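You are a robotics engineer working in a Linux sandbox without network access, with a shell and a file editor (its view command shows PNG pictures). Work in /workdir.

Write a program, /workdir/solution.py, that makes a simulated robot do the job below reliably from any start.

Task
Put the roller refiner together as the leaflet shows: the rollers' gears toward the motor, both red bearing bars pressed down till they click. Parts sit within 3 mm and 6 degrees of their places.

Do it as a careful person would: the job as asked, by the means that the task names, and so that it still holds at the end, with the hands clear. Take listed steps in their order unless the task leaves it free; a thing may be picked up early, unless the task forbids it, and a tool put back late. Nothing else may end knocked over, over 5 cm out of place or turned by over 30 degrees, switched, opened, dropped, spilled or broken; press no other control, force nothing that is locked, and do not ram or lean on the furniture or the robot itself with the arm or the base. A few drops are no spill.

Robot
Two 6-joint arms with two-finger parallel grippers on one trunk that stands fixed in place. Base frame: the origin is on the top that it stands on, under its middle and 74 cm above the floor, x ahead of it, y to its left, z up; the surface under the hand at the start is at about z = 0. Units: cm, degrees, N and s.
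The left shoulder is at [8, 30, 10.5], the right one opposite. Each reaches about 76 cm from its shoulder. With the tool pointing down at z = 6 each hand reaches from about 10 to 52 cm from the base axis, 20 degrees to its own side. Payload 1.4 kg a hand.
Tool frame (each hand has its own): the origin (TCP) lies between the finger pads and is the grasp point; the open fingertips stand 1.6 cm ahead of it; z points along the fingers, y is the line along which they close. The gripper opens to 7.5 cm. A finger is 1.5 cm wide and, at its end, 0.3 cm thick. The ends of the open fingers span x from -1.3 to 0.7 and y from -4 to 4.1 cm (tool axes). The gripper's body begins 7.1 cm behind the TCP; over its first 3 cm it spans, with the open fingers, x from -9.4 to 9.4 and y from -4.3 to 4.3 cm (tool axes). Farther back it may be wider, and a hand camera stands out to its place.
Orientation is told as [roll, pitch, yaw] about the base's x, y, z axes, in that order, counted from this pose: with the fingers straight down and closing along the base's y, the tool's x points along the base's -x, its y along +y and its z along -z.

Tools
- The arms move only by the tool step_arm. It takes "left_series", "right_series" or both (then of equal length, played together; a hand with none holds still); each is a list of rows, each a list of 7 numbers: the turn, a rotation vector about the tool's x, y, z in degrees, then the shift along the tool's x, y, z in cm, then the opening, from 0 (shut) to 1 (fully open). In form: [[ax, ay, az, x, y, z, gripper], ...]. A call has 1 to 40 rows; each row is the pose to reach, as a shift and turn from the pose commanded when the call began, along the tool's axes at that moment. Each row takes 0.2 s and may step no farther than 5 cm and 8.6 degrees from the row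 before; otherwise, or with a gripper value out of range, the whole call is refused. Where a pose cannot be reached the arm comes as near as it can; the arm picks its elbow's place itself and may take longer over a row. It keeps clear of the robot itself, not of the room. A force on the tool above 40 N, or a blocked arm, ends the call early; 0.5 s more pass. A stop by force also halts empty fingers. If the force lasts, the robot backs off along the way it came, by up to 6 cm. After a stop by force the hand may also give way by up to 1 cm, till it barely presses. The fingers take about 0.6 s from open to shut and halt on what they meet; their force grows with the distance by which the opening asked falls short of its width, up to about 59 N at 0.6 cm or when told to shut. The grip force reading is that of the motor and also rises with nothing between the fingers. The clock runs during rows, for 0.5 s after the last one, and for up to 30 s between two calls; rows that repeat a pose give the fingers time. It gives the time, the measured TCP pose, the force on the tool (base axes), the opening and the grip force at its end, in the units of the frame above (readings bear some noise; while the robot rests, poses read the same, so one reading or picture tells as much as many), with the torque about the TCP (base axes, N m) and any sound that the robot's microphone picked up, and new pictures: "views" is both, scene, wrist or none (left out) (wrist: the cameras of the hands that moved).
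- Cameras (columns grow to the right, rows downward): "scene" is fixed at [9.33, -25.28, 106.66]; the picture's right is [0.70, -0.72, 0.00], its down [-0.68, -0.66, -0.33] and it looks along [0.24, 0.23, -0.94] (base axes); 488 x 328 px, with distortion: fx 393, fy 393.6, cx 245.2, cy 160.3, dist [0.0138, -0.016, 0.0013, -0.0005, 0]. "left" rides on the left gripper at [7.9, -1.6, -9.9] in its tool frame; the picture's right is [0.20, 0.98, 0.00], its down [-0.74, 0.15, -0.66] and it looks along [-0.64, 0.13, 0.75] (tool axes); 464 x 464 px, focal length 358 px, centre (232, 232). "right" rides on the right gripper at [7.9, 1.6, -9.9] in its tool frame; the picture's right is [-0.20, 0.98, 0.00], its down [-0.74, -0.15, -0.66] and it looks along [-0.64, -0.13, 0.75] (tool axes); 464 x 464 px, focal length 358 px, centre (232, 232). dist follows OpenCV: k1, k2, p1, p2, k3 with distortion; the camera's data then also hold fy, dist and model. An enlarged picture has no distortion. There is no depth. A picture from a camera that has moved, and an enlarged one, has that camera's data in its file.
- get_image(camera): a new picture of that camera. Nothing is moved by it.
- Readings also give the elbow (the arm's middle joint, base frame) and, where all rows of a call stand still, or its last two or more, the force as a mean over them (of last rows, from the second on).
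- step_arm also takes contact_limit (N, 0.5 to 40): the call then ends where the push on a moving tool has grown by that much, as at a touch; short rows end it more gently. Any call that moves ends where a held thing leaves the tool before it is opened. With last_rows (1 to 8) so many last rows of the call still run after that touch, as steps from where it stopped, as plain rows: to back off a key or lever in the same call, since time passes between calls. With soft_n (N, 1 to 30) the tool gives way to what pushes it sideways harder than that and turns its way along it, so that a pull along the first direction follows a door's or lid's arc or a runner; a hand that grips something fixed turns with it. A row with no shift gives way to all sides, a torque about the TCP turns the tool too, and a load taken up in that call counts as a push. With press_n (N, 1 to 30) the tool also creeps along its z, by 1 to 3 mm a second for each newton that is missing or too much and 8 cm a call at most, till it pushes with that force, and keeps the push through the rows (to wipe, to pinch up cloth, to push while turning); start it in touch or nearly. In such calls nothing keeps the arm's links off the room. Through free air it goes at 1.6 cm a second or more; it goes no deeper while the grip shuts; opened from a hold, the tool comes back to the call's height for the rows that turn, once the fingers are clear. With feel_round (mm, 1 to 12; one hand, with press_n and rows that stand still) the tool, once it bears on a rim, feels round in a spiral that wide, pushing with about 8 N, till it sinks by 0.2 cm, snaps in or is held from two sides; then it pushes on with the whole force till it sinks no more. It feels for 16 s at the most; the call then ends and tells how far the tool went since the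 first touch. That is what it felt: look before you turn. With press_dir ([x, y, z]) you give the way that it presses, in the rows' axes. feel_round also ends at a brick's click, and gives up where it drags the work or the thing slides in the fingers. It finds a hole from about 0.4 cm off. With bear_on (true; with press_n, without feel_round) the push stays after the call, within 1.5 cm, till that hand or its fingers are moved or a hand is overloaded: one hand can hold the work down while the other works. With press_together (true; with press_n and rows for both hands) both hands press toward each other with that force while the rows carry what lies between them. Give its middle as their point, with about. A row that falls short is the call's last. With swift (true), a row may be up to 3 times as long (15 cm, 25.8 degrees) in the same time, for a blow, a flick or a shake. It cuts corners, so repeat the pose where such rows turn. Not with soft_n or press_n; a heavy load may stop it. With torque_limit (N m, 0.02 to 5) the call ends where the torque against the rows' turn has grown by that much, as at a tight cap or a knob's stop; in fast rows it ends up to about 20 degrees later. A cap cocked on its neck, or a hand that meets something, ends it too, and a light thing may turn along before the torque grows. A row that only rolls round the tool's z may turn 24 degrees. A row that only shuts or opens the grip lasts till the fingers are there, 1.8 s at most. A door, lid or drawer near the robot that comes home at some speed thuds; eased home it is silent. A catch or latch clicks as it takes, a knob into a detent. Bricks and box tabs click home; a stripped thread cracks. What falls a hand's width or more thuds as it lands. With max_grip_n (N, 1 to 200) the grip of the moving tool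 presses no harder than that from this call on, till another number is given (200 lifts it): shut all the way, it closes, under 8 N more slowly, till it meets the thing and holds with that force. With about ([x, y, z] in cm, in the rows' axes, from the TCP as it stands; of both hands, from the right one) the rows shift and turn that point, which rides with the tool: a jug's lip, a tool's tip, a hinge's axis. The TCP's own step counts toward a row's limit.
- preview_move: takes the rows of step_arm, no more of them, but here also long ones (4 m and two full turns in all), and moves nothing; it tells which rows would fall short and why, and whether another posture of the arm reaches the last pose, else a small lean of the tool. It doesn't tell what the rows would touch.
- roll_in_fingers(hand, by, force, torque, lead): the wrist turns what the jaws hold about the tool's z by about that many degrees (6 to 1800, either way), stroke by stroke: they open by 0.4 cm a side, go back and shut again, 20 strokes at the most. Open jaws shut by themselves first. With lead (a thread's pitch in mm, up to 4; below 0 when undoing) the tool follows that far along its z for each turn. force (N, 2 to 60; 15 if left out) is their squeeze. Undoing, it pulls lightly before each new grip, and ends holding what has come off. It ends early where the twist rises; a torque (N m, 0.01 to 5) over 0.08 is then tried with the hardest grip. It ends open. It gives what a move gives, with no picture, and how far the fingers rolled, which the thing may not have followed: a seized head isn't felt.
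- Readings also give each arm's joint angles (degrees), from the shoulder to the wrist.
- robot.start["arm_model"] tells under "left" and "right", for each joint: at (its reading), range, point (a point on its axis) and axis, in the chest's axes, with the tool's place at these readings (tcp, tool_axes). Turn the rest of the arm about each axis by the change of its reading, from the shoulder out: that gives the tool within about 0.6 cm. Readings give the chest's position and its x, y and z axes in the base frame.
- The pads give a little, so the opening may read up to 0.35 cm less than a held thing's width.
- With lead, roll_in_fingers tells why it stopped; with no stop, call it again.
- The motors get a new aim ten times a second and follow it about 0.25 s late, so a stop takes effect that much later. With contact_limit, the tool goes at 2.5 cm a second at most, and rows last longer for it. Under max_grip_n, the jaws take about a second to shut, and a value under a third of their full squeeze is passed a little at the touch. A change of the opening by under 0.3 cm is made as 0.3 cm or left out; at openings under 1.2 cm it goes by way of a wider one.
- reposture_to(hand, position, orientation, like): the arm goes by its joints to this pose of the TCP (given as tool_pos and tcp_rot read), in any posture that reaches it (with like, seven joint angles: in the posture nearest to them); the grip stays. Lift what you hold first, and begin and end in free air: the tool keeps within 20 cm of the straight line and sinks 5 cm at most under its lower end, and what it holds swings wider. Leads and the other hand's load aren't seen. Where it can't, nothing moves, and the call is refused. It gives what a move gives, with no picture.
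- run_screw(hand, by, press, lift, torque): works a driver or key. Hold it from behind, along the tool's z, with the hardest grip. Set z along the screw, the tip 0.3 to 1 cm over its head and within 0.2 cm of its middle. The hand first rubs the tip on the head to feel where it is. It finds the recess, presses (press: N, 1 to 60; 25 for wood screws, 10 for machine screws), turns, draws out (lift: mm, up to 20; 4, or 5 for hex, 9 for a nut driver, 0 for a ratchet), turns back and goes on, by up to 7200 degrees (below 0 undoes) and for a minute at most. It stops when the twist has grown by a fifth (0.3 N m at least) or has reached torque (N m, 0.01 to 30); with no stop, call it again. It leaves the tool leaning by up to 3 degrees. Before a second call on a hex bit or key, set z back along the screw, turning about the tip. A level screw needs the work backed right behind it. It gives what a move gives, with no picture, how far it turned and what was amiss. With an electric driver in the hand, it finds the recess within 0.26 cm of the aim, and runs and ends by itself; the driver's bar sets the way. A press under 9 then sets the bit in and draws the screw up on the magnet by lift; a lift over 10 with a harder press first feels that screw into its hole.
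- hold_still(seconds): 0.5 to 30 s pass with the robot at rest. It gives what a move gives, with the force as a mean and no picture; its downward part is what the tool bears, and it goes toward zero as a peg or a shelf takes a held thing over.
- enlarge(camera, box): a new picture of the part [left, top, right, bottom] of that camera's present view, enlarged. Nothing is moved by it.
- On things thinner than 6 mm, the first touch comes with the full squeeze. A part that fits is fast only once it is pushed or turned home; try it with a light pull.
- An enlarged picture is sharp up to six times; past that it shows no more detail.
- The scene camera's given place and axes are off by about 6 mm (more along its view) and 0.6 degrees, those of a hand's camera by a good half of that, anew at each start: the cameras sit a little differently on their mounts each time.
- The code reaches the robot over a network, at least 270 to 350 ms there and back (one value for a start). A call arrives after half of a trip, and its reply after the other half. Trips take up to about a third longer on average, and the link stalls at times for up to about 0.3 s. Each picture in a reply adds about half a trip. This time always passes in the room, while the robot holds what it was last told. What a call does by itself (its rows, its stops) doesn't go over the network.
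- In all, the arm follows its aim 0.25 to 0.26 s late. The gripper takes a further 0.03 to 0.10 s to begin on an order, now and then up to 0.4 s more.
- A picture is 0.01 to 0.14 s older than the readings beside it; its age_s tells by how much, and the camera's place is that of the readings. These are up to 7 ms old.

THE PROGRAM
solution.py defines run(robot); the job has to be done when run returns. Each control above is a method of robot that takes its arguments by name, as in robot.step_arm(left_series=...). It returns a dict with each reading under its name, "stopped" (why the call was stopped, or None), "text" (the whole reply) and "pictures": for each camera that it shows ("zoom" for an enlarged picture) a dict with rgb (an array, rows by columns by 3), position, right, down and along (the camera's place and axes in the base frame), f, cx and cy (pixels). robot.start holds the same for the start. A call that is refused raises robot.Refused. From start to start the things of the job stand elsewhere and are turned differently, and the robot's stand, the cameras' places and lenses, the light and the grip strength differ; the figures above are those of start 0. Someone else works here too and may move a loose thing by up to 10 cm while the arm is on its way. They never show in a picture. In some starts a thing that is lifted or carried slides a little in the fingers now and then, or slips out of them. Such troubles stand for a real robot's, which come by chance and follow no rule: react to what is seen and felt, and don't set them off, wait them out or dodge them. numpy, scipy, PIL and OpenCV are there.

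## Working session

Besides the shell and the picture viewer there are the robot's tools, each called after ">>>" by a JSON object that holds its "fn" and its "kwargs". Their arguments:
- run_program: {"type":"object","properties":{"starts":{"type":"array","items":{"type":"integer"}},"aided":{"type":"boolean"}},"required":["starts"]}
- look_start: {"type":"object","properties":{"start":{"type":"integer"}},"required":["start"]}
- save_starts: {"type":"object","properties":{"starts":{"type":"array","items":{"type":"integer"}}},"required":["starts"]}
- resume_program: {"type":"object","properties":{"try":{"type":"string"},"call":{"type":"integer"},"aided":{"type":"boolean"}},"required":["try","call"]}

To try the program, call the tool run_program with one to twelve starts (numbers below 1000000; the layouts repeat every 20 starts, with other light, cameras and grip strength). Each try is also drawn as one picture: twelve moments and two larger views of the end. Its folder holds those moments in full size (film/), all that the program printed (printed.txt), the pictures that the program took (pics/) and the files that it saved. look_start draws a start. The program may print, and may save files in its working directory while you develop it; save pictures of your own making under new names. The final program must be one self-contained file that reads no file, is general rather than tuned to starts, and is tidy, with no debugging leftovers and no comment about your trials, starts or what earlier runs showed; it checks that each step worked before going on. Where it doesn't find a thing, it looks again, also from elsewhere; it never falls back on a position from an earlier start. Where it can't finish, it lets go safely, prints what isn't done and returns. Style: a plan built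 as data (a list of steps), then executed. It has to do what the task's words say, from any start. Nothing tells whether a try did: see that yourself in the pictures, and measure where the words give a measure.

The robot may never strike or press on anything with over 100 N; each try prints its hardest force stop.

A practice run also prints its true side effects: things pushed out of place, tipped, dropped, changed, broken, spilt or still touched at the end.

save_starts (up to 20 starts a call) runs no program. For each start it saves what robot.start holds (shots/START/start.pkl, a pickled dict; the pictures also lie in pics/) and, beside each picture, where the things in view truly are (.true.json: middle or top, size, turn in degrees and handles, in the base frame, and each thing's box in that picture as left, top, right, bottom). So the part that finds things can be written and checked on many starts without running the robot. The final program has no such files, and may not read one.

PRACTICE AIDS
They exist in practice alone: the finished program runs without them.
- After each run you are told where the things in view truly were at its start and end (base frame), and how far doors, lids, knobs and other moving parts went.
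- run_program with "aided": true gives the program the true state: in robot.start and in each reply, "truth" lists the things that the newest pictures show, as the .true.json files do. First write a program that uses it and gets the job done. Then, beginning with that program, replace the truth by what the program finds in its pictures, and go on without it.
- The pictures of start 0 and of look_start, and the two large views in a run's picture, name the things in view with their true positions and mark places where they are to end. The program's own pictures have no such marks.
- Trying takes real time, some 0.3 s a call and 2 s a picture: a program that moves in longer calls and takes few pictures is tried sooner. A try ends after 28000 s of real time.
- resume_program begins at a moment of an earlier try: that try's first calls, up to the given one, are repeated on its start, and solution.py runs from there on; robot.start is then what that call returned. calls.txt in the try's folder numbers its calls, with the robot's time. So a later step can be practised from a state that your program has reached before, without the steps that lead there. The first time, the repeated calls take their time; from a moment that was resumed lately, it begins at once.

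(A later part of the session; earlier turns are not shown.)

```bash
cd /workdir && cat dev/src/10_geometry.py dev/src/20_models.py
```

```text
"""Puts the roller refiner together with two arms and their hand cameras.

Every part has a model of convex solids. Parts are found by fitting the models'
edges to the pictures, and each grasp and each insertion is steered by what the
hand's own camera sees. Lengths are in cm and angles in degrees; a pose is a
4 x 4 matrix.
"""
import contextlib
import copy
import functools
import itertools
from dataclasses import dataclass

import cv2
import numpy as np
from scipy.linalg import eigvalsh
from scipy.optimize import least_squares
from scipy.sparse.csgraph import dijkstra
from scipy.spatial import ConvexHull
from scipy.spatial.distance import cdist
from scipy.spatial.transform import Rotation

X, Y, Z = 0, 1, 2
norm = np.linalg.norm


class Setback(Exception):
    """Something didn't go as planned; the step may be tried again."""


class NoWay(Setback):
    """An arm finds no free way to a posture."""


# ---------------------------------------------------------------- geometry

def unit(v):
    return v / (norm(v, axis=-1, keepdims=True) + 1e-12)


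def pose(R=np.eye(3), p=(0, 0, 0)):
    R, p = np.asarray(R), np.asarray(p)
    T = np.zeros(np.broadcast_shapes(R.shape[:-2], p.shape[:-1]) + (4, 4))
    T[..., :3, :3], T[..., :3, 3], T[..., 3, 3] = R, p, 1
    return T


def shift(x=0.0, y=0.0, z=0.0):
    return pose(p=np.stack(np.broadcast_arrays(x, y, z), axis=-1))


def spin(axis, degrees):
    angle = np.radians(degrees)
    T = np.zeros(np.shape(angle) + (4, 4))
    i, j = (axis + 1) % 3, (axis + 2) % 3
    T[..., axis, axis] = T[..., 3, 3] = 1
    T[..., i, i] = T[..., j, j] = np.cos(angle)
    T[..., j, i], T[..., i, j] = np.sin(angle), -np.sin(angle)
    return T


def inv(T):
    R = np.swapaxes(T[..., :3, :3], -1, -2)
    return pose(R, -(R @ T[..., :3, 3:])[..., 0])


def carry(T, points):
    """Points (n x 3) of a frame, as seen from outside it."""
    return np.asarray(points) @ np.swapaxes(T[..., :3, :3], -1, -2) + T[..., None, :3, 3]


def turn(vector):
    return Rotation.from_rotvec(vector, degrees=True).as_matrix()


def turn_of(T):
    return Rotation.from_matrix(T[..., :3, :3]).as_rotvec(degrees=True)


def nudge(T, step, centre):
    """T, turned by step[:3] about a centre and shifted by step[3:]."""
    R = turn(step[:3])
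    return pose(R, centre - R @ centre + step[3:]) @ T


def apart(A, B, point=(0, 0, 0)):
    """Distance (at a point of the frame) and angle between two poses."""
    distance = norm(carry(A, [point]) - carry(B, [point]), axis=-1)[..., 0]
    return distance, norm(turn_of(inv(A) @ B), axis=-1)


def between(A, B, fractions):
    fractions = np.asarray(fractions, float)[:, None]
    return pose(A[:3, :3] @ turn(fractions * turn_of(inv(A) @ B)),
                A[:3, 3] + fractions * (B[:3, 3] - A[:3, 3]))


def box(x, y, z):
    return np.array(list(itertools.product(x, y, z)), float)


def prism(axis, span, outline):
    return np.array([np.insert(np.array(p, float), axis, s) for s in span for p in outline])


def circle(centre, radius, sides):
    angle = (np.arange(sides) + 0.5) * 2 * np.pi / sides
    radius *= (1 + 1 / np.cos(np.pi / sides)) / 2
    return centre + radius * np.c_[np.cos(angle), np.sin(angle)]


def lathe(axis, centre, profile, sides):
    return np.vstack([prism(axis, [s], circle(centre, r, sides)) for s, r in profile])


def rounded(x, y, radius, steps=4, inset=0.0):
    """Outline of a rectangle with round corners."""
    gap, outline = inset + radius, []
    for k, (i, j) in enumerate([(1, 1), (0, 1), (0, 0), (1, 0)]):
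        angle = (k + np.linspace(0, 1, steps)) * np.pi / 2
        centre = (x[i] + gap * (1 - 2 * i), y[j] + gap * (1 - 2 * j))
        outline += list(centre + radius * np.c_[np.cos(angle), np.sin(angle)])
    return outline


class Shape:
    """A union of convex solids, with sample points along the edges that can show.

    solids: (corners, paint), where a solid without paint shows no edges;
    marks: (outline, normal, paint), drawn on a face.
    """

    def __init__(self, solids, marks=(), gap=0.2):
        self.solids = [corners for corners, _ in solids]
        planes, edges = [], []
        for corners, paint in solids:
            hull = ConvexHull(corners)
            eq = hull.equations
            face = np.argmax(np.abs(eq[:, None] - eq[None]).sum(2) < 1e-4, axis=1)
            planes.append(eq[np.unique(face)])
            for f, neighbours in enumerate(hull.neighbors):
                for k, g in enumerate(neighbours):
                    if paint and f < g and face[f] != face[g]:
                        a, b = corners[np.delete(hull.simplices[f], k)]
                        edges.append((a, b, eq[f, :3], eq[g, :3], paint, False))
        for outline, normal, paint in marks:
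            edges += [(a, b, normal, normal, paint, True)
                      for a, b in zip(outline, np.roll(outline, 1, axis=0))]
        self.planes = np.vstack(planes).astype(np.float32)
        self.first = np.cumsum([0] + [len(p) for p in planes[:-1]])
        self.corners = np.vstack(self.solids)
        self.middle = (self.corners.min(0) + self.corners.max(0)) / 2
        self.half = np.ptp(self.corners, axis=0) / 2
        self.radius = norm(self.corners - self.middle, axis=1).max()
        self._sample(*map(np.array, zip(*edges)), gap)

    def _sample(self, a, b, n1, n2, paint, mark, gap):
        length = norm(b - a, axis=1)
        count = np.maximum(np.round(length / gap), 1).astype(int)
        edge = np.repeat(np.arange(len(a)), count)
        t = (np.arange(len(edge)) - (np.cumsum(count) - count)[edge] + 0.5) / count[edge]
        a, b, n1, n2, paint, mark = (v[edge] for v in (a, b, n1, n2, paint, mark))
        points, along = a + (b - a) * t[:, None], unit(b - a)
        # An edge that is flush with another solid, or buried in it, doesn't show.
        side, flat = np.cross(along, n1), (n1 * n2).sum(1) > 0.8
        buried = sum(self.distance(points + 0.03 * (np.cos(w) * n1 + np.sin(w) * side)) < 0
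                     for w in (np.arange(12) + 0.5) * np.pi / 6)
        bare = (self.distance(points + 0.02 * n1) > 0) & (self.distance(points + 0.02 * n2) > 0)
        keep = mark | np.where(buried == 6, bare & flat, buried < 11)
        self.points, self.along, self.n1, self.n2 = points[keep], along[keep], n1[keep], n2[keep]
        self.paint, self.sharp, self.hollow = paint[keep], (mark | ~flat)[keep], (buried > 6)[keep]
        self.length = (length / count)[edge][keep]

    def spaced(self, gap):
        """Edge points, thinned out to about one in each cube of that size."""
        return self.points[np.unique(np.round(self.points / gap), axis=0, return_index=True)[1]]

    def distance(self, points, within=np.inf):
        """How far points lie outside at least (below 0: inside); rough beyond `within`."""
        result = (np.abs(points - self.middle) - self.half).max(-1)
        near = result < within
        if near.any():
            d = points[near].astype(np.float32) @ self.planes[:, :3].T + self.planes[:, 3]
            result[near] = np.maximum.reduceat(d, self.first, axis=1).min(1)
        return result

    def hides(self, eye, points, grow=-0.004):
        """Which points the shape, grown by a margin, hides from an eye."""
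        length, ray, centre = norm(points - eye, axis=1), unit(points - eye), self.middle - eye
        near = centre @ centre - (ray @ centre) ** 2 < (self.radius + grow) ** 2
        hidden = np.zeros(len(points), bool)
        if near.any():
            rate = ray[near].astype(np.float32) @ self.planes[:, :3].T
            rate[rate == 0] = 1e-9
            t = (grow - self.planes[:, :3] @ eye - self.planes[:, 3]).astype(np.float32) / rate
            enter = np.maximum.reduceat(np.where(rate < 0, t, 0), self.first, axis=1)
            leave = np.minimum.reduceat(np.where(rate > 0, t, 1e9), self.first, axis=1)
            hidden[near] = ((enter < leave) & (enter < length[near, None] - 0.06)).any(1)
        return hidden

    def edges_seen(self, eye, most):
        """The edge points that show from an eye, which are on a rim, and the length for each."""
        front1 = ((eye - self.points) * self.n1).sum(1) > 0
        front2 = ((eye - self.points) * self.n2).sum(1) > 0
        rim = (front1 != front2) & ~self.hollow
        k = np.flatnonzero(rim | (self.hollow & (front1 | front2)) | (self.sharp & front1 & front2))
        stride = 1 + len(k) // most
        k = k[::stride][~self.hides(eye, self.points[k[::stride]])]
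        return k, rim[k], stride * self.length[k]


def clearance(first, second, within=1.0):
    """The least gap between two lists of (shape, pose), up to `within`."""
    gap = within
    for (a, A), (b, B) in itertools.product(first, second):
        T = inv(B) @ A
        if b.distance(carry(T, [a.middle]), 0)[0] < a.radius + within:
            gap = min(gap, b.distance(carry(T, a.points), gap).min(),
                      a.distance(carry(inv(T), b.points), gap).min())
    return gap


# ------------------------------------------------------------------ models

WALL_X, WALL_TOP, SLOT_PITCH, PIN_TOP = 4.4, 8.0, 4.1, 10.6
BOARD_TOP, LEAFLET_LEAN = 0.9, 27


def refiner_shape():
    """Origin under the middle roller on the board's top, x toward the motor."""
    px, py = (-5.96, 12.2), (-11.28, 10.04)
    solids = [(np.vstack([prism(Z, (0.68, 1.15), rounded(px, py, 0.35)),
                          prism(Z, (0.53, 1.3), rounded(px, py, 0.2, inset=0.15))]), "cream")]
    solids += [(lathe(Z, foot, [(0, 0.95), (0.53, 0.95)], 12), "black")
               for foot in itertools.product((-5.17, 11.41), (-10.49, 9.25))]
    for x in (-WALL_X, WALL_X):
        span = (x - 0.39, x + 0.39)
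        solids += [(box(span, (-6.8, 6.8), (1.3, 5.05)), "cream"),
                   (box(span, (-10.2, -6.8), (1.3, 4.58)), "cream")]
        for a, b in ((-6.8, -4.71), (-3.49, -0.61), (0.61, 3.49), (4.71, 6.8)):
            solids.append((prism(X, span, [(a, 5.05), (b, 5.05), (b, 7.7), (b - 0.29, WALL_TOP),
                                           (a + 0.29, WALL_TOP), (a, 7.7)]), "cream"))
        for y, foot, top in ((SLOT_PITCH / 2, WALL_TOP, PIN_TOP), (-9.2, 4.58, 6.4)):
            solids.append((lathe(Z, (x, y), [(foot, 0.245), (top - 0.3, 0.245), (top, 0.1)], 12),
                           "steel"))
    solids += [(box((-2, 2), (y - 0.24, y + 0.24), (1.3, 2)), "cream") for y in (-9.2, 9.2)]
    motor = [prism(Z, (2.28 - 0.9 * np.sin(a), 6.93 + 0.9 * np.sin(a)),
                   rounded((6.6, 11.81), (-6.23, 6.23), 0.9 * np.cos(a) + 0.01,
                           inset=0.9 * (1 - np.cos(a)))) for a in np.radians([0, 30, 60, 90])]
    solids += [(np.vstack(motor), "cream"),
               (lathe(Z, (9.2, -4), [(7.83, 0.67), (8.25, 0.67)], 20), "green"),
               (lathe(X, (0, 2.56), [(5, 0.84), (6.6, 0.84)], 20), "brass")]
    marks = [(prism(Z, [7.84], [(7.8, y - 0.15), (10.6, y - 0.15), (10.6, y + 0.15),
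                                (7.8, y + 0.15)]), (0, 0, 1), "black")
             for y in -0.95 + 0.8 * np.arange(7)]
    marks.append((prism(X, [-4.81], [(-4.49, 1.92), (4.49, 1.92), (4.49, 4.45), (-4.49, 4.45)]),
                  (-1, 0, 0), "navy"))
    return Shape(solids, marks)


def board_shape():
    """The kit's board with its stands, rails and posts, in the refiner's frame."""
    solids = [(box((-11.7, 16.3), (-39, 37), (-4, 0)), "green")]
    for x, y, side in itertools.product((2.95, 11.75), (17.5, 24.5, 31.5), (-1, 1)):
        solids.append((prism(X, (x - 0.4, x + 0.4), [(y, 0), (y + 1.4 * side, 0), (y, 2.3),
                             (y + 1.4 * side, 3.5), (y + side, 3.5)]), "grey"))
    solids += [(box((x + 0.42 * side, x + 0.9 * side), (-31.2, -20.2), (0, 1)), "grey")
               for x in (-2.7, -7.7) for side in (-1, 1)]
    solids += [(lathe(Z, (x, -32.5), [(0, 0.5), (1.85, 0.5), (2.9, 0.2)], 8), "black")
               for x in (3.9, 12.7)]
    return Shape(solids, gap=0.4)


def pan_shape():
    """Of its thin, rounded sheet only the rim and the floor's edges show."""
    def outline(inset, steps):
        return rounded((-8.5, 8.5), (-3.67, 3.67), 0.4 - inset, steps, inset)

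    outer, inner = outline(0, 2), outline(0.1, 2)
    walls = [(prism(Z, (0, 1.6), [outer[k - 1], outer[k], inner[k], inner[k - 1]]), None)
             for k in range(len(outer))]
    marks = [(prism(Z, [z], outline(inset, 4)), (0, 0, up), "steel")
             for z, inset in ((1.6, 0.03), (0.12, 0)) for up in (-1, 1)]
    marks.append((prism(Z, [0.19], outline(0.11, 4)), (0, 0, 1), "steel"))
    return Shape([(prism(Z, (0, 0.06), inner), None)] + walls, marks)


def roller_shape():
    """Along x, with the gear toward +x."""
    return Shape([(lathe(X, (0, 0), [(-3.8, 1.9), (-3.7, 2), (3.7, 2), (3.8, 1.9)], 40), "steel"),
                  (lathe(X, (0, 0), [(-5.73, 0.55), (5.07, 0.55)], 20), "steel"),
                  (lathe(X, (0, 0), [(5.07, 2.07), (5.86, 2.07)], 40), "brass")])


def bar_shape():
    """Along x, with the origin on the underside and the tongues toward -z."""
    solids = [(box((-6.8, 6.8), (-0.6, 0.6), (0, 1.1)), "red")]
    solids += [(np.vstack([box((x - 0.55, x + 0.55), (-0.38, 0.38), (0, -1.55)),
                           box((x - 0.4, x + 0.4), (-0.38, 0.38), (-1.8,))]), "red")
               for x in (-SLOT_PITCH, 0, SLOT_PITCH)]
    marks = [(prism(Z, [z], circle((x, 0), 0.35, 12)), (0, 0, up), "red")
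             for x in (-SLOT_PITCH / 2, SLOT_PITCH / 2) for z, up in ((0, -1), (1.1, 1))]
    return Shape(solids, marks, gap=0.12)


def ears(low, high, paint):
    """The two bored ears of the hopper or the chute: solids and marks."""
    places = [(0, -WALL_X), (0, WALL_X)]
    return ([(lathe(Z, p, [(low, 0.65), (high, 0.65)], 20), paint) for p in places],
            [(prism(Z, [z], circle(p, 0.3, 12)), (0, 0, up), paint)
             for p in places for z, up in ((low, -1), (high, 1))])


def hopper_shape():
    solids, marks = ears(1.35, 2.28, "blue")
    end = [(-2.7, 4.2), (2.7, 4.2), (2.7, 2.62), (1.41, 0.05), (-1.41, 0.05), (-2.7, 2.62)]
    for s in (-1, 1):
        slope = [(2.7 * s, 2.62), (2.4 * s, 2.62), (1.11 * s, 0.05), (1.41 * s, 0.05)]
        solids += [(corners, "blue") for corners in (
            prism(Y, (3.5 * s, 3.2 * s), end), prism(Y, (-3.5, 3.5), slope),
            box((2.7 * s, 2.4 * s), (-3.5, 3.5), (2.62, 4.2)),
            box((-0.39, 0.39), (3.5 * s, 4.05 * s), (1.44, 2.28)))]
    return Shape(solids, marks, gap=0.15)


def chute_shape():
    """Origin between the ears' undersides; it slopes down toward +x."""
    solids, marks = ears(0, 1.2, "steel")
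    side = [(-2.18, 0.85), (-2.18, 2.71), (0.99, 2.72), (3.39, 0.44), (3.39, -1.34)]
    solids.append((prism(Y, (-3.55, 3.55), [(-2.9, 1.37), (3.39, -1.13), (3.39, -1.34),
                                            (-2.84, 1.2)]), "steel"))
    solids += [(prism(Y, (3.55 * s, 3.75 * s), side), "steel") for s in (-1, 1)]
    return Shape(solids, marks, gap=0.15)


def finger_shape(side):
    """The finger on that side of the tool's y, with its pad at y = 0."""
    sections = [box((back, front), (side * inner, side * outer), (z,))
                for z, front, back, inner, outer in (
                    (TIP, 0.57, -0.59, 0, 0.27), (-1.16, 0.58, -2.91, 0.06, 0.74),
                    (-3.62, 0.62, -5.22, 0.24, 1.75), (-4.95, 0.56, -7.62, 0.41, 2.36),
                    (-5.25, 0.56, -9.26, 0.41, 2.36), (-6.24, 0.38, -9.26, 0.47, 2.51))]
    return Shape([(np.vstack(pair), "black") for pair in zip(sections, sections[1:])])


def palm_shape():
    """The gripper behind its fingers, with the camera of either hand."""
    return Shape([(box((-9.4, 0.5), (-4.5, 4.5), (-6.2, -8.5)), "black"),
                  (lathe(Z, (-4.4, 0), [(-8.5, 2.9), (-18, 2.9)], 12), "black"),
                  (box((-9.8, -7), (-1.5, 1.5), (-8.5, -11)), "black")], gap=0.5)


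TIP, PAD, FULL_OPENING = 1.55, 0.5, 7.5
FINGERS = {side: finger_shape(side) for side in (-1, 1)}
PALM = palm_shape()
CAMERA = Shape([(box((6.6, 10.2), (-3.2, 3.2), (-8.9, -12.4)), "black"),
                (box((-2, 7), (-1.8, 1.8), (-10, -12.4)), "black")], gap=0.5)


def hand(tool, opening):
    """The (shape, pose) list of a hand; the fingers come first."""
    return ([(FINGERS[side], tool @ shift(y=side * opening / 2)) for side in (-1, 1)]
            + [(PALM, tool), (CAMERA, tool)])
```

```bash
cd /workdir && cat dev/src/30_arm.py dev/src/50_calibration.py
```

```text
# -------------------------------------------------------------------- arms

DOWN = np.diag([-1.0, 1, -1])
LOW = np.array([-145, -55, 25, -87, -75, -117.0])
HIGH = np.array([145, 110, 160, 87, 75, 117.0])
HOME = np.array([0, 24.4, 75.9, 79.7, 0, 0])
# For each joint: how far friction keeps it from its aim, a dying shake that
# frees it, and its stiffness in N cm for each degree.
FRICTION = np.array([0.2, 0.6, 0.33, 0.28, 0.27, 0.22])
SHAKE = np.outer((-1) ** np.arange(10) * np.linspace(1, 0.1, 10), [0.4, 0.9, 0.6, 0.5, 0.5, 0.4])
STIFFNESS = np.radians([8000, 8000, 8000, 1000, 1000, 1000])
UPPER_ARM, FOREARM, WRIST, HAND = 26.4, (-6, 24.5), 7.405, (4.4, 0, 16.635)
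LINKS = [(Z, (0, 0, 0)), (Y, (2, 0, 0)), (Y, (0, 0, UPPER_ARM)),
         (Y, (FOREARM[0], 0, FOREARM[1])), (X, (0, 0, WRIST)), (Z, (0, 0, 0))]
AXES = np.eye(3)[[axis for axis, _ in LINKS]]

# Balls that cover an arm: (frame, centre, radius). Frame 6 is the tool's; the
# finger's balls ride on the pad.
BALLS = ([(1, (0, 0, z), 5) for z in (7, 13.5, 20, 26.4)]
         + [(2, (-6, 0, z), 4.5) for z in (4, 11, 18, 24.5)]
         + [(3, (0, 0, 4), 4), (3, (-6, 0, WRIST), 4.7), (5, (0, 0, 1), 3.5), (5, (0, 0, 5.5), 3.5)]
         + [(6, (x, y, -7.6), 2.9) for x in (-6.8, -2) for y in (-2.4, 2.4)]
         + [(6, (-8.5, 0, -9.5), 2.3), (6, (0, 0, -11.3), 1.8), (6, (3.7, 0, -11), 2.2)]
         + [(6, (8.4, y, -10.5), 2.2) for y in (-1.7, 1.7)])
FINGER_BALLS = [((0, 0.15, 0.8), 0.9), ((-1, 0.4, -1.2), 1.8), ((-1.2, 0.9, -4), 2),
                ((-3.8, 0.9, -4), 2), ((-1, 1.4, -6), 2), ((-4.4, 1.4, -6), 2), ((-7.8, 1.4, -6), 2)]


def frames(q):
    """The frames of the six links and the tool, from the arm's first axis."""
    T, result = np.eye(4), []
    for k, (axis, offset) in enumerate(LINKS):
        T = T @ shift(*offset) @ spin(axis, q[..., k])
        result.append(T)
    return np.stack(result + [T @ shift(*HAND)], axis=-3)


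def joints(T):
    """The joint angles for tool poses; NaN where the arm is too short."""
    wrist = carry(T, [np.negative(HAND)])[..., 0, :]
    q1 = np.degrees(np.arctan2(wrist[..., Y], wrist[..., X]))
    local = spin(Z, -q1) @ T
    q5 = np.degrees(np.arcsin(np.clip(-local[..., Y, Z], -1, 1)))
    pitch = np.arctan2(local[..., X, Z], local[..., Z, Z]) % (2 * np.pi)
    rest = spin(X, -q5) @ spin(Y, -np.degrees(pitch)) @ local
    q6 = np.degrees(np.arctan2(rest[..., Y, X], rest[..., X, X]))
    out = np.hypot(wrist[..., X], wrist[..., Y]) - 2 - WRIST * np.sin(pitch)
    up = wrist[..., Z] - WRIST * np.cos(pitch)
    lower = np.hypot(*FOREARM)
    cosine = (out ** 2 + up ** 2 - UPPER_ARM ** 2 - lower ** 2) / (2 * UPPER_ARM * lower)
    bend = np.arccos(np.where(np.abs(cosine) <= 1, cosine, np.nan))
    q2 = np.degrees(np.arctan2(out, up)
                    - np.arctan2(lower * np.sin(bend), UPPER_ARM + lower * np.cos(bend)))
    q3 = np.degrees(bend - np.arctan2(*FOREARM))
    return np.stack([q1, q2, q3, np.degrees(pitch) - q2 - q3, q5, q6], axis=-1)


def slack(q):
    """Degrees to the nearest joint limit, or to postures in which the arm would flip over."""
    pitch = np.radians(np.cumsum(q[..., 1:4], axis=-1))
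    radius = 2 + np.sin(pitch) @ (UPPER_ARM, FOREARM[1], WRIST) + FOREARM[0] * np.cos(pitch[..., 1])
    return np.nan_to_num(np.minimum(np.minimum(q - LOW, HIGH - q).min(-1), 3 * (radius - 10)), nan=-99)


def camera_pose(picture):
    axes = np.c_[picture["right"], picture["down"], picture["along"]]
    return pose(Rotation.from_matrix(axes).as_matrix(), picture["position"])


class Arm:
    """One arm. Joint angles are as the motors read them; poses are as they truly are."""

    def __init__(self, robot, name):
        self.robot, self.name = robot, name
        self.side = 1 if name == "left" else -1
        self.base = shift(6, 30 * self.side, 10.5)
        self.set_errors(np.zeros(6), np.zeros(3))
        self.load, self.hold, self.jaws, self.clicks = None, None, FULL_OPENING, 0
        self.take(robot.start)
        self.aim, self.goal, self.sag, self.way_out = self.read, self.q, np.zeros(6), None
        self.told_mount = inv(self.read) @ camera_pose(robot.start["pictures"][name])
        self.mount = self.told_mount

    def set_errors(self, offset, rest):
        """Joint offsets. The readings hide what they do to the tool's place at home, but for a rest."""
        self.offset = offset
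        self.base_error = rest + (frames(HOME) - frames(HOME + offset))[-1, :3, 3]

    def take(self, reply):
        R = Rotation.from_euler("xyz", reply[self.name + "_tcp_rot"], degrees=True).as_matrix()
        self.read = pose(R @ DOWN, reply[self.name + "_tool_pos"])
        self.opening = reply[self.name + "_opening"]
        self.force = np.array(reply[self.name + "_wrist_force"])

    @property
    def q(self):
        return joints(inv(self.base) @ self.read)

    def frames(self, q):
        return shift(*self.base_error) @ self.base @ frames(q + self.offset)

    def tool(self, q=None):
        return self.frames(self.q if q is None else q)[..., -1, :, :]

    def solve(self, T):
        return joints(inv(shift(*self.base_error) @ self.base) @ T) - self.offset

    def balls(self, q, opening=None):
        """Centres (for each posture) and radii of balls that cover the arm and its load."""
        half = (self.opening if opening is None else opening) / 2
        balls = BALLS + [(6, (x, side * (y + half), z), r)
                         for (x, y, z), r in FINGER_BALLS for side in (-1, 1)]
        if self.load:
            balls += [(6, p, 0.7) for p in carry(inv(self.hold.tool), self.load.kind.shape.spaced(1.5))]
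        index, centres, radii = map(np.array, zip(*balls))
        T = self.frames(q)[..., index, :, :]
        return (T[..., :3, :3] @ centres[..., None])[..., 0] + T[..., :3, 3], radii

    def bearing(self, postures, point, force):
        """How far past postures the joints must aim for a point of the tool to bear down with a force."""
        links = self.frames(postures)
        levers = carry(links[..., -1, :, :], [point]) - links[..., :-1, :3, 3]
        axes = (links[..., :-1, :3, :3] @ AXES[..., None])[..., 0]
        return (np.cross(levers, (0, 0, -force)) * axes).sum(-1) / STIFFNESS

    def aims(self, postures):
        """What to command for postures, so that the soft joints bear the load there."""
        if self.load:
            middle = carry(inv(self.hold.tool), [self.load.kind.shape.middle])[0]
            postures = postures + self.bearing(postures, middle, -self.load.kind.weight)
        return self.base @ frames(postures + self.sag)[..., -1, :, :]

    def resync(self, q):
        """Gives the arm an absolute aim, so that the rows count from a known pose."""
        self.aim, self.goal = self.aims(q), q
        angles = Rotation.from_matrix(self.aim[:3, :3] @ DOWN).as_euler("xyz", degrees=True)
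        self.take(self.robot.reposture_to(hand=self.name, position=self.aim[:3, 3].tolist(),
                                          orientation=angles.tolist()))

    def follow(self, postures):
        """Commands one posture for each row; raises Setback where the arm was stopped."""
        self.send(self.aims(np.array(postures)))

    def send(self, aims):
        before = np.concatenate([[self.aim], aims[:-1]])
        counts = np.int32(np.max(np.array(apart(before, aims)) / [[4.5], [7.5]], axis=0)) + 1
        aims = np.concatenate([between(A, B, np.arange(1, n + 1) / n) for A, B, n in zip(before, aims, counts)])
        for first in range(0, len(aims), 40):
            steps = inv(self.aim) @ aims[first:first + 40]
            rows = np.c_[turn_of(steps), steps[:, :3, 3], np.full(len(steps), self.jaws / FULL_OPENING)]
            reply = self.robot.step_arm(views="none", **{self.name + "_series": rows.tolist()})
            self.take(reply)
            self.clicks += any(line.startswith("heard") and ("snap" in line or "click" in line)
                               for line in reply["text"].splitlines())
            if reply["stopped"] or "out of reach" in reply["text"]:
                self.aim, self.goal = self.read, self.q
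                raise Setback(f"the {self.name} arm was stopped: {reply['stopped'] or 'out of reach'}")
            self.aim = aims[first:first + 40][-1]

    def sweep(self, waypoints, speed=3.0):
        """Goes through postures on straight lines in joint space, easing in and out."""
        waypoints = np.vstack([self.goal, waypoints])
        dense = np.vstack([np.linspace(a, b, 60) for a, b in zip(waypoints, waypoints[1:])])
        tools = frames(dense)[:, -1]
        distance, angle = apart(tools[:-1], tools[1:])
        travelled = np.r_[0, np.cumsum(np.maximum(distance, angle / 2.2))]
        marks = [0.0]
        while marks[-1] < travelled[-1]:
            marks.append(marks[-1] + min(speed, 0.7 + 0.6 * min(marks[-1], travelled[-1] - marks[-1])))
        self.goal = waypoints[-1]
        self.follow(np.stack([np.interp(marks[1:] or marks, travelled, q) for q in dense.T], axis=1))

    def approach(self, T, step=0.4):
        """Goes straight to a pose, leading each joint by what its friction takes."""
        start = self.tool(self.goal)
        distance, angle = apart(start, T)
        count = int(max(distance, angle / 3) / step) + 2
        path = self.solve(between(start, T, np.linspace(0, 1, count + 1)))
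        if slack(path).min() < -2:
            raise Setback(f"the {self.name} arm doesn't reach there")
        self.goal = path[-1]
        self.follow(path[1:] + FRICTION * np.clip((path[-1] - path[0]) / 0.15, -1, 1))

    def settle(self, T, tolerance):
        """Brings the tool to a pose in free air, and learns how far the joints sag there."""
        self.approach(T, 0.6)
        for gain in (0.9, 0.7, 0.5, 0.4, 0.4):
            self.follow(self.goal + SHAKE)
            self.sag += gain * np.clip(self.goal - self.q, -4 * gain, 4 * gain)
            distance, angle = apart(self.tool(), T)
            if norm((self.tool() - T)[:2, 3]) < tolerance and max(distance, angle / 3) < 2 * tolerance:
                return
            if gain < 0.7 and distance > 0.5 + tolerance:
                raise Setback(f"the {self.name} arm falls short")

    def relax(self):
        """Aims at where the arm is, so that it no longer pushes on anything."""
        self.sag, self.goal = np.zeros(6), self.q
        self.follow([self.goal] * 2)

    def push(self, force):
        """Builds up a downward force at the fingertips, and lets off again."""
        share = np.r_[np.minimum(np.arange(1, 16) / 12, 1), np.linspace(0.8, 0, 5)]
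        self.follow(self.goal + np.outer(share, self.bearing(self.goal, (0, 0, TIP), force)))

    def withdraw(self):
        """Leaves a tight place by the way that was noted on going in, as far as the joints allow."""
        if self.way_out is not None:
            way = between(self.tool(self.goal), self.way_out, np.linspace(0, 1, 11))
            self.approach(way[np.cumprod(slack(self.solve(way[1:])) > -1).sum()], 0.8)
            self.way_out = None

    def set_jaws(self, opening):
        self.jaws = float(np.clip(opening, 0, FULL_OPENING))
        self.send(np.array([self.aim] * 3))

    def grips(self, width):
        """Whether the shut fingers stand as they would on something of that width."""
        return max(width - 0.45, 0.08) < self.opening < width + 0.35

    def solids(self):
        """The (shape, pose) list of the hand and its load."""
        load = [(self.load.kind.shape, self.tool() @ inv(self.hold.tool))] if self.load else []
        return hand(self.tool(), self.opening) + load


# ------------------------------------------------------------- calibration

REFINER, BOARD = refiner_shape(), board_shape()


def calibrate_mount(arm, views):
    """Only the fingers stay sharp in the mean of many pictures; they show how the camera sits."""
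    def rims(view, shape, T, others):
        outline = view.outline(shape, T, others, 3000)
        return outline[outline.rim & (carry(inv(T), outline.points)[:, Z] > -5.8)]

    mean = copy.copy(views[0])
    mean.rgb, mean.fingers = np.exp(sum(view.log for view in views) / len(views)) - 20, []
    fingers = Shape([(corners + (0, side * mean.opening / 2, 0), "black")
                     for side in FINGERS for corners in FINGERS[side].solids], gap=0.08)
    fit = track([mean], fingers, arm.tool(mean.q), leeway(0.4, 0.3), reach=16, outline=rims)
    if fit.score < 0.4:
        raise Setback(f"the {arm.name} camera doesn't show its fingers")
    arm.mount = inv(fit.pose) @ mean.camera


def find_board(views):
    """Roughly where the refiner stands: it is the bare patch in the middle of the green board."""
    points = grid((-10, 80), (-80, 60), 1, BOARD_TOP)
    green, count = mosaic(views, lambda view: view.paint("green"), points)
    green = np.pad((green - 0.5) * np.minimum(count, 1), 45)
    best, near = (-np.inf, None), grid((-45, 46), (-45, 46), 1, 0)
    for yaw in np.arange(-90, 90, 2):
        x, y = np.abs(np.moveaxis(near @ spin(Z, yaw)[:3, :2], 2, 0))
        pattern = np.select([(x < 9) & (y < 10), (x < 14) & (y < 38), (x < 19) & (y < 43)], [-1, 1, -1])
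        scores = cv2.matchTemplate(green, pattern.astype(np.float32), cv2.TM_CCORR)
        if scores.max() > best[0]:
            best = scores.max(), shift(*points[np.unravel_index(scores.argmax(), scores.shape)]) @ spin(Z, yaw)
    if best[0] < 400:
        raise Setback("the green board isn't in sight")
    return [best[1] @ spin(Z, yaw) @ shift(*-BOARD.middle[:2]) for yaw in (0, 180)]


def sight_refiner(view, T, reach):
    turns = np.array([0, -4, 4, -8, 8][:1 + 2 * (reach // 30)])
    return sight(view, REFINER, T @ spin(Z, turns), reach, leeway(3, 1))


def calibrate(arms, sightings, refiner):
    """Finds the joints' offsets that make all views agree; gives the refiner's pose."""
    def apply(x):
        for arm, own in zip(arms, x[3:].reshape(2, 9)):
            arm.set_errors(own[:6], own[6:])
        return shift(x[0], x[1]) @ refiner @ spin(Z, x[2])

    def misfit(x):
        T, errors = apply(x), []
        for view, seen in sightings:
            error = inv(T) @ view.arm.tool(view.q) @ view.arm.mount @ seen
            errors += [turn_of(error) / 0.3, (carry(error, [REFINER.middle])[0] - REFINER.middle) / 0.12]
        return np.concatenate(errors + [x[3:] / np.tile([0.5, 0.3, 0.8, 3, 2, 2.5, 0.2, 0.2, 0.15], 2)])

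    return apply(least_squares(misfit, np.zeros(21), loss="soft_l1").x)


def find_leaflet(views, refiner):
    """The middle of the leaflet's foot, or None: only on its own plane do the views of its print agree."""
    face = carry(spin(Y, LEAFLET_LEAN - 90), grid((0, 30), (-36, 36), 0.6, 0))
    prints, best, found = [], 300, None
    for view in views:
        grey = view.log.mean(2)
        detail = cv2.GaussianBlur(grey, (0, 0), 3) - cv2.GaussianBlur(grey, (0, 0), 9)
        prints.append((view, np.tanh(10 * detail) * cv2.erode(view.free, np.ones((21, 21)))))
    for x, yaw in itertools.product(np.arange(16, 30, 0.6), np.arange(-12, 13, 2)):
        foot = refiner @ shift(x=x) @ spin(Z, yaw)
        seen = np.array([sample(image, view.pixels(carry(foot, face))) for view, image in prints])
        agreement = (seen.sum(0) ** 2 - (seen ** 2).sum(0)) / (np.count_nonzero(seen, axis=0) + 1)
        windows = np.convolve(agreement.sum(0), np.ones(70), "same")
        if windows.max() > best:
            best, found = windows.max(), foot @ shift(y=face[0, windows.argmax(), Y])
    return found
```

```bash
cd /workdir && cat dev/src/40_vision.py
```

```text
# ------------------------------------------------------------------ vision

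IMAGE, FOCAL, LAST_ROW = 464, 358.1, 380
BRIGHT_PAINTS = ("red", "blue", "brass")


def hidden_by(solids, eye, points, grow=-0.004):
    hidden = np.zeros(len(points), bool)
    for shape, T in solids:
        back = inv(T)
        hidden |= shape.hides(carry(back, [eye])[0], carry(back, points), grow)
    return hidden


def sample(image, pixels):
    return cv2.remap(image, np.ascontiguousarray(pixels, np.float32), None, cv2.INTER_LINEAR)


def slopes(image, blur):
    """Gradients with doubled angles, so that those of the colours add up."""
    image = cv2.GaussianBlur(image, (0, 0), blur)
    gx, gy = (cv2.Sobel(image, cv2.CV_32F, *order, scale=blur / 8) for order in ((1, 0), (0, 1)))
    return np.dstack([(gx * gx - gy * gy).sum(2), 2 * (gx * gy).sum(2)])


def free_pixels(mount, opening):
    """A picture that is 1 where the hand doesn't hide the room from its own camera."""
    free = np.ones((IMAGE, IMAGE), np.uint8)
    free[LAST_ROW:] = 0
    for shape, T in hand(inv(mount), opening)[:2]:
        for corners in shape.solids:
            local = carry(T, corners)
            pixels = np.int32(local[:, :2] / local[:, 2:] * FOCAL + IMAGE / 2)
            cv2.fillConvexPoly(free, cv2.convexHull(pixels), 0)
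    return cv2.erode(free, np.ones((9, 9)), borderValue=0)


@dataclass
class Outline:
    """Points on the edges of a model, as a picture should show them."""
    points: np.ndarray
    pixels: np.ndarray
    normals: np.ndarray
    weight: np.ndarray
    paint: np.ndarray
    rim: np.ndarray

    def __getitem__(self, which):
        return Outline(*(value[which] for value in vars(self).values()))


class Eye:
    """A hand's camera in one posture, and what it has in sight past the fingers and other blinds."""
    focal, centre = FOCAL, np.full(2, (IMAGE - 1) / 2)

    def __init__(self, arm, q, blinds=()):
        self.arm, self.q, self.opening, self.blinds = arm, q, arm.opening, list(blinds)
        self.place(arm.tool(q) @ arm.mount)

    def place(self, camera):
        self.camera, self.tool = camera, camera @ inv(self.arm.mount)
        self.fingers = hand(self.tool, self.opening)[:2]

    def pixels(self, points):
        local = (points - self.camera[:3, 3]) @ self.camera[:3, :3]
        return self.centre + self.focal * local[..., :2] / np.maximum(local[..., 2:], 0.01)

    def rays(self, pixels):
        local = np.insert((pixels - self.centre) / self.focal, 2, 1, axis=-1)
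        return unit(local @ self.camera[:3, :3].T)

    def shows(self, points, others=()):
        pixels = self.pixels(points)
        shown = ((pixels > 3) & (pixels < (IMAGE - 4, LAST_ROW))).all(1)
        shown[shown] = ~hidden_by(self.fingers + self.blinds + list(others), self.camera[:3, 3], points[shown])
        return shown

    def outline(self, shape, T, others=(), most=900):
        eye = self.camera[:3, 3]
        k, rim, length = shape.edges_seen(carry(inv(T), [eye])[0], most)
        points = carry(T, shape.points[k])
        pixels = self.pixels(points)
        along = (self.pixels(points + 0.01 * shape.along[k] @ T[:3, :3].T) - pixels) / 0.01
        weight = length * norm(along, axis=1)
        outline = Outline(points, pixels, unit(along[:, ::-1] * (-1, 1)), weight, shape.paint[k], rim)
        return outline[self.shows(points, others)]

    def rates(self, outline, centre):
        """How far each point moves across its edge as the model turns about a centre or shifts."""
        local = (outline.points - self.camera[:3, 3]) @ self.camera[:3, :3]
        inward = -(outline.normals * local[:, :2]).sum(1) / local[:, 2]
        rate = (self.focal / local[:, 2:] * np.c_[outline.normals, inward]) @ self.camera[:3, :3].T
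        return np.c_[np.radians(np.cross(outline.points - centre, rate)), rate]

    def doubt(self, shape, T, centre, others):
        """The covariance of a model's turn about a centre and its shift, were it fitted from here."""
        outline = self.outline(shape, T, others, 250)
        rates = self.rates(outline, centre)
        return np.linalg.inv(rates.T * outline.weight @ rates / 50 + np.diag([0.1] * 3 + [1] * 3))


class View(Eye):
    """A picture from a hand's camera.

    Against other pictures, what it shows may be off by a leeway (`give`) about a pivot.
    """

    def __init__(self, arm, picture, blinds=()):
        super().__init__(arm, joints(inv(arm.base) @ camera_pose(picture) @ inv(arm.told_mount)), blinds)
        self.focal, self.centre = picture["f"], np.array([picture["cx"], picture["cy"]]) - 0.5
        self.rgb = picture["rgb"]
        self.update()

    @property
    def log(self):
        return np.log(np.float32(self.rgb) + 20)

    def update(self):
        """Places the camera by the arm's present calibration."""
        self.place(self.arm.tool(self.q) @ self.arm.mount)
        self.give, self.pivot = leeway(0.25, 0.02), self.camera[:3, 3]
        self.free = free_pixels(self.arm.mount, self.opening)

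    def give_about(self, centre):
        turns, shifts = self.give[:3], self.give[3:]
        return np.r_[turns, shifts + np.cross(np.radians(turns), centre - self.pivot, axis=0)]

    @functools.lru_cache(8)
    def paint(self, name):
        """For each pixel, how surely it has that paint."""
        r, g, b = np.moveaxis(np.log(cv2.GaussianBlur(np.float32(self.rgb), (0, 0), 0.8) + 6), 2, 0)
        if name == "steel":
            # Steel is only a little cooler than the table; the fingers are a neutral grey.
            grey = np.median((b - r)[200:LAST_ROW][self.free[200:LAST_ROW] == 0])
            pale = (np.abs(r - g) < 0.17) & (b - g < 0.25) & (g > 4.2)
            table = np.median(np.r_[(b - r)[pale & (self.free > 0)], grey])
            excess = np.where(pale, 3 * (b - r - np.clip(table, grey - 0.08, grey - 0.03) - 0.045), -1)
        elif name == "red":
            excess = r - g - 0.5
        elif name == "blue":
            excess = np.minimum(b - g - 0.22, b - r - 0.35)
        elif name == "green":
            excess = np.minimum(g - r - 0.15, g - b + 0.05)
        else:
            excess = np.minimum(np.minimum(g - b - 0.38, r - g + 0.05), g - r + 0.65)
        return np.float32(np.clip(0.5 + 5 * excess, 0, 1))

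    @functools.lru_cache(16)
    def near_paint(self, name):
        return cv2.dilate(self.paint(name), np.ones((7, 7)))

    @functools.lru_cache(12)
    def slopes(self, blur):
        return slopes(self.log, blur)

    def bears_out(self, outline, pixels):
        """How well the colours near some pixels (points x any x 2) suit the outline's paints."""
        suits = np.ones(pixels.shape[:2])
        for name in set(outline.paint) & set(BRIGHT_PAINTS):
            own = outline.paint == name
            suits[own] = sample(self.near_paint(name), pixels[own])
        return suits

    def edges_near(self, outline, reach, blur):
        """Offsets and strengths of the picture's best edges across each point of an outline."""
        step, (nx, ny) = 0.7 * blur, outline.normals.T[..., None]
        offsets = np.arange(-int(reach / step) - 2, int(reach / step) + 3) * step
        line = outline.pixels[:, None] + offsets[:, None] * outline.normals[:, None]
        aside = 2 * blur * np.stack([-ny, nx], axis=-1)
        slope = sum(sample(self.slopes(blur), line + k * aside) for k in (-1, 0, 1)) / 3
        slope = np.sqrt(np.maximum(slope[..., 0] * (nx * nx - ny * ny) + slope[..., 1] * 2 * nx * ny, 0))
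        a, b, c = slope[:, :-2], slope[:, 1:-1], slope[:, 2:]
        peak = np.where((b > a) & (b >= c), b, 0)
        at = offsets[1:-1] + step * np.clip(0.5 * (a - c) / np.minimum(a - 2 * b + c, -1e-9), -0.5, 0.5)
        strength = peak ** 2 / (peak ** 2 + 0.02 ** 2) * (0.6 + 0.4 * peak / (peak + 0.15))
        strength *= 0.1 + 0.9 * self.bears_out(outline, line[:, 1:-1])
        best = np.argsort(-strength * np.exp(-0.5 * (at / reach) ** 2), axis=1)[:, :4]
        return np.take_along_axis(at, best, 1), np.take_along_axis(strength, best, 1)

    @functools.lru_cache(4)
    def edge_maps(self):
        """At half size: for 12 directions, how much more of an edge there is than nearby; the paints."""
        slope = slopes(cv2.resize(self.log, None, fx=0.5, fy=0.5, interpolation=cv2.INTER_AREA), 0.7)
        maps = []
        for angle in np.arange(12) * np.pi / 6:
            edge = np.maximum(2 * slope @ np.float32([np.cos(angle), np.sin(angle)]) - norm(slope, axis=2), 0)
            edge = cv2.GaussianBlur(edge / (edge + 0.03 ** 2), (0, 0), 1)
            maps.append(edge - 0.7 * cv2.blur(edge, (21, 21)))
        return np.array(maps + [0.3 * (self.near_paint(name)[::2, ::2] - 1) for name in BRIGHT_PAINTS])

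    @functools.lru_cache(2)
    def windows(self, half):
        maps = np.pad(self.edge_maps(), ((0, 0), (half, half), (half, half)))
        return np.lib.stride_tricks.sliding_window_view(maps, (2 * half + 1,) * 2, axis=(1, 2))

    def slide(self, shape, T, reach, others):
        """Slides a pose over the picture by up to `reach` pixels; gives the best score and its pose."""
        half, outline = int(reach / 2), self.outline(shape, T, others, 300)
        if len(outline.weight) < 10:
            return 0.0, T
        windows = self.windows(half)
        direction = np.round(np.arctan2(*outline.normals.T[::-1]) * 12 / np.pi).astype(int) % 12
        column, row = np.round(outline.pixels.T / 2 - 0.25).astype(int)
        gains = windows[direction, row, column]
        for k, name in enumerate(BRIGHT_PAINTS):
            own = outline.paint == name
            gains[own] += windows[12 + k, row[own], column[own]]
        scores = np.tensordot(outline.weight.astype(np.float32), gains, 1)
        best = np.array(np.unravel_index(scores.argmax(), scores.shape))[::-1]
        middle = outline.pixels.mean(0)
        swing = np.degrees(np.cross(*self.rays(np.array([middle, middle + 2 * (best - half)]))))
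        return scores.max() / np.sqrt(outline.weight.sum()), nudge(T, np.r_[swing, 0, 0, 0], self.camera[:3, 3])


def search(views, shape, poses, reach, others, count):
    """So many of some poses as best suit the views, each moved to where the first view shows it."""
    found = [[view.slide(shape, T, reach, others) for view in views] for T in poses]
    found.sort(key=lambda entries: -sum(score for score, _ in entries))
    return [entries[0][1] for entries in found[:count]]


def mosaic(views, image_of, points):
    """The mean of the views' images at a grid of points, and how many views show each."""
    total = count = 0
    for view in views:
        pixels = view.pixels(points)
        free = np.float32(sample(view.free, pixels))
        total, count = total + free * sample(image_of(view), pixels), count + free
    return total / (count + 1e-6), count


def grid(x, y, step, height):
    xs, ys = np.meshgrid(np.arange(*x, step), np.arange(*y, step), indexing="ij")
    return np.dstack([xs, ys, np.full(xs.shape, height)])


def match(at, strength, expected, sigma):
    """Where each point's edge most likely is, and how surely there is one."""
    likely = strength * np.exp(-0.5 * ((at - expected[:, None]) / sigma) ** 2)
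    total = likely.sum(1)
    return (likely * at).sum(1) / (total + 1e-9), total / (total + 0.25)


@dataclass
class Fit:
    """A pose and how well the pictures bear it out.

    score: the share of its outline that lies on edges; length: that outline's pixels;
    weakest: the same share, for the edges that fix it in its worst direction;
    doubt: the leeway that is left; seen: the pose as each view shows it.
    """
    pose: np.ndarray
    score: float = 0.0
    length: float = 0.0
    weakest: float = 0.0
    doubt: np.ndarray = None
    seen: dict = None
    credit: float = 1.0

    @property
    def worth(self):
        share = min(self.score - 0.1, 2 * self.weakest)
        return self.credit * share * np.sqrt(self.length) if self.length > 150 else -np.inf


def leeway(angles, shifts, frame=np.eye(4)):
    """How far a pose may be off, about and along the axes of a frame."""
    return np.kron(np.eye(2), frame[:3, :3]) * np.r_[np.broadcast_to(angles, 3), np.broadcast_to(shifts, 3)]


def track(views, shape, T, freedom, others=(), reach=8, outline=View.outline):
    """Fits a model's edges to the pictures, from a pose that is a few pixels off.

    The unknowns are the model's turn and shift and, with several pictures, how each of them gives.
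    """
    centre, x = carry(T, [shape.middle])[0], np.zeros(6 + 6 * len(views))
    moves = {view: np.c_[freedom, np.kron(own, view.give_about(centre))]
             for view, own in zip(views, np.eye(len(views)) * (len(views) > 1))}
    for reach in np.geomspace(reach, 2, int(np.log2(reach)) + 1):
        blur, rows = 0.8 if reach < 6 else 1.5, []
        for view, move in moves.items():
            seen = outline(view, shape, nudge(T, move @ x, centre), others)
            if len(seen.weight) > 5:
                rates = view.rates(seen, centre + move[3:] @ x) @ move
                rows.append((*view.edges_near(seen, reach + 4, blur), seen.weight, rates))
        if not rows:
            return Fit(T)
        (at, strength, weight, rates), last = map(np.concatenate, zip(*rows)), x
        for sigma in np.geomspace(0.6 * reach, max(0.2 * reach, 0.7), 8):
            goal, sure = match(at, strength, rates @ (x - last), sigma)
            weighted = rates.T * weight * sure / (30 * sigma ** 2)
            spread = np.linalg.inv(weighted @ rates + np.eye(len(x)))
            x = spread @ weighted @ (goal + rates @ last)
    found = [match(at, strength, rates @ (x - last) + aside, 0.7)[1] for aside in (0, -3.5, 3.5)]
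    support = weight * (found[0] - (found[1] + found[2]) / 2)
    shifts = rates[:, 3:6]
    weakest = eigvalsh(shifts.T * support @ shifts, shifts.T * weight @ shifts + 1e-6 * np.eye(3))[0]
    return Fit(nudge(T, freedom @ x[:6], centre), support.sum() / weight.sum(), weight.sum(), weakest,
               freedom @ np.linalg.cholesky(spread[:6, :6]),
               {view: nudge(T, move @ x, centre) for view, move in moves.items()})


def sight(view, shape, guesses, reach, freedom, others=()):
    """A shape as one picture shows it, from guesses that are up to `reach` pixels off."""
    found = search([view], shape, guesses, reach, others, 2)
    return max((track([view], shape, T, freedom, others, 16) for T in [guesses[0]] + found),
               key=lambda fit: fit.worth)
```

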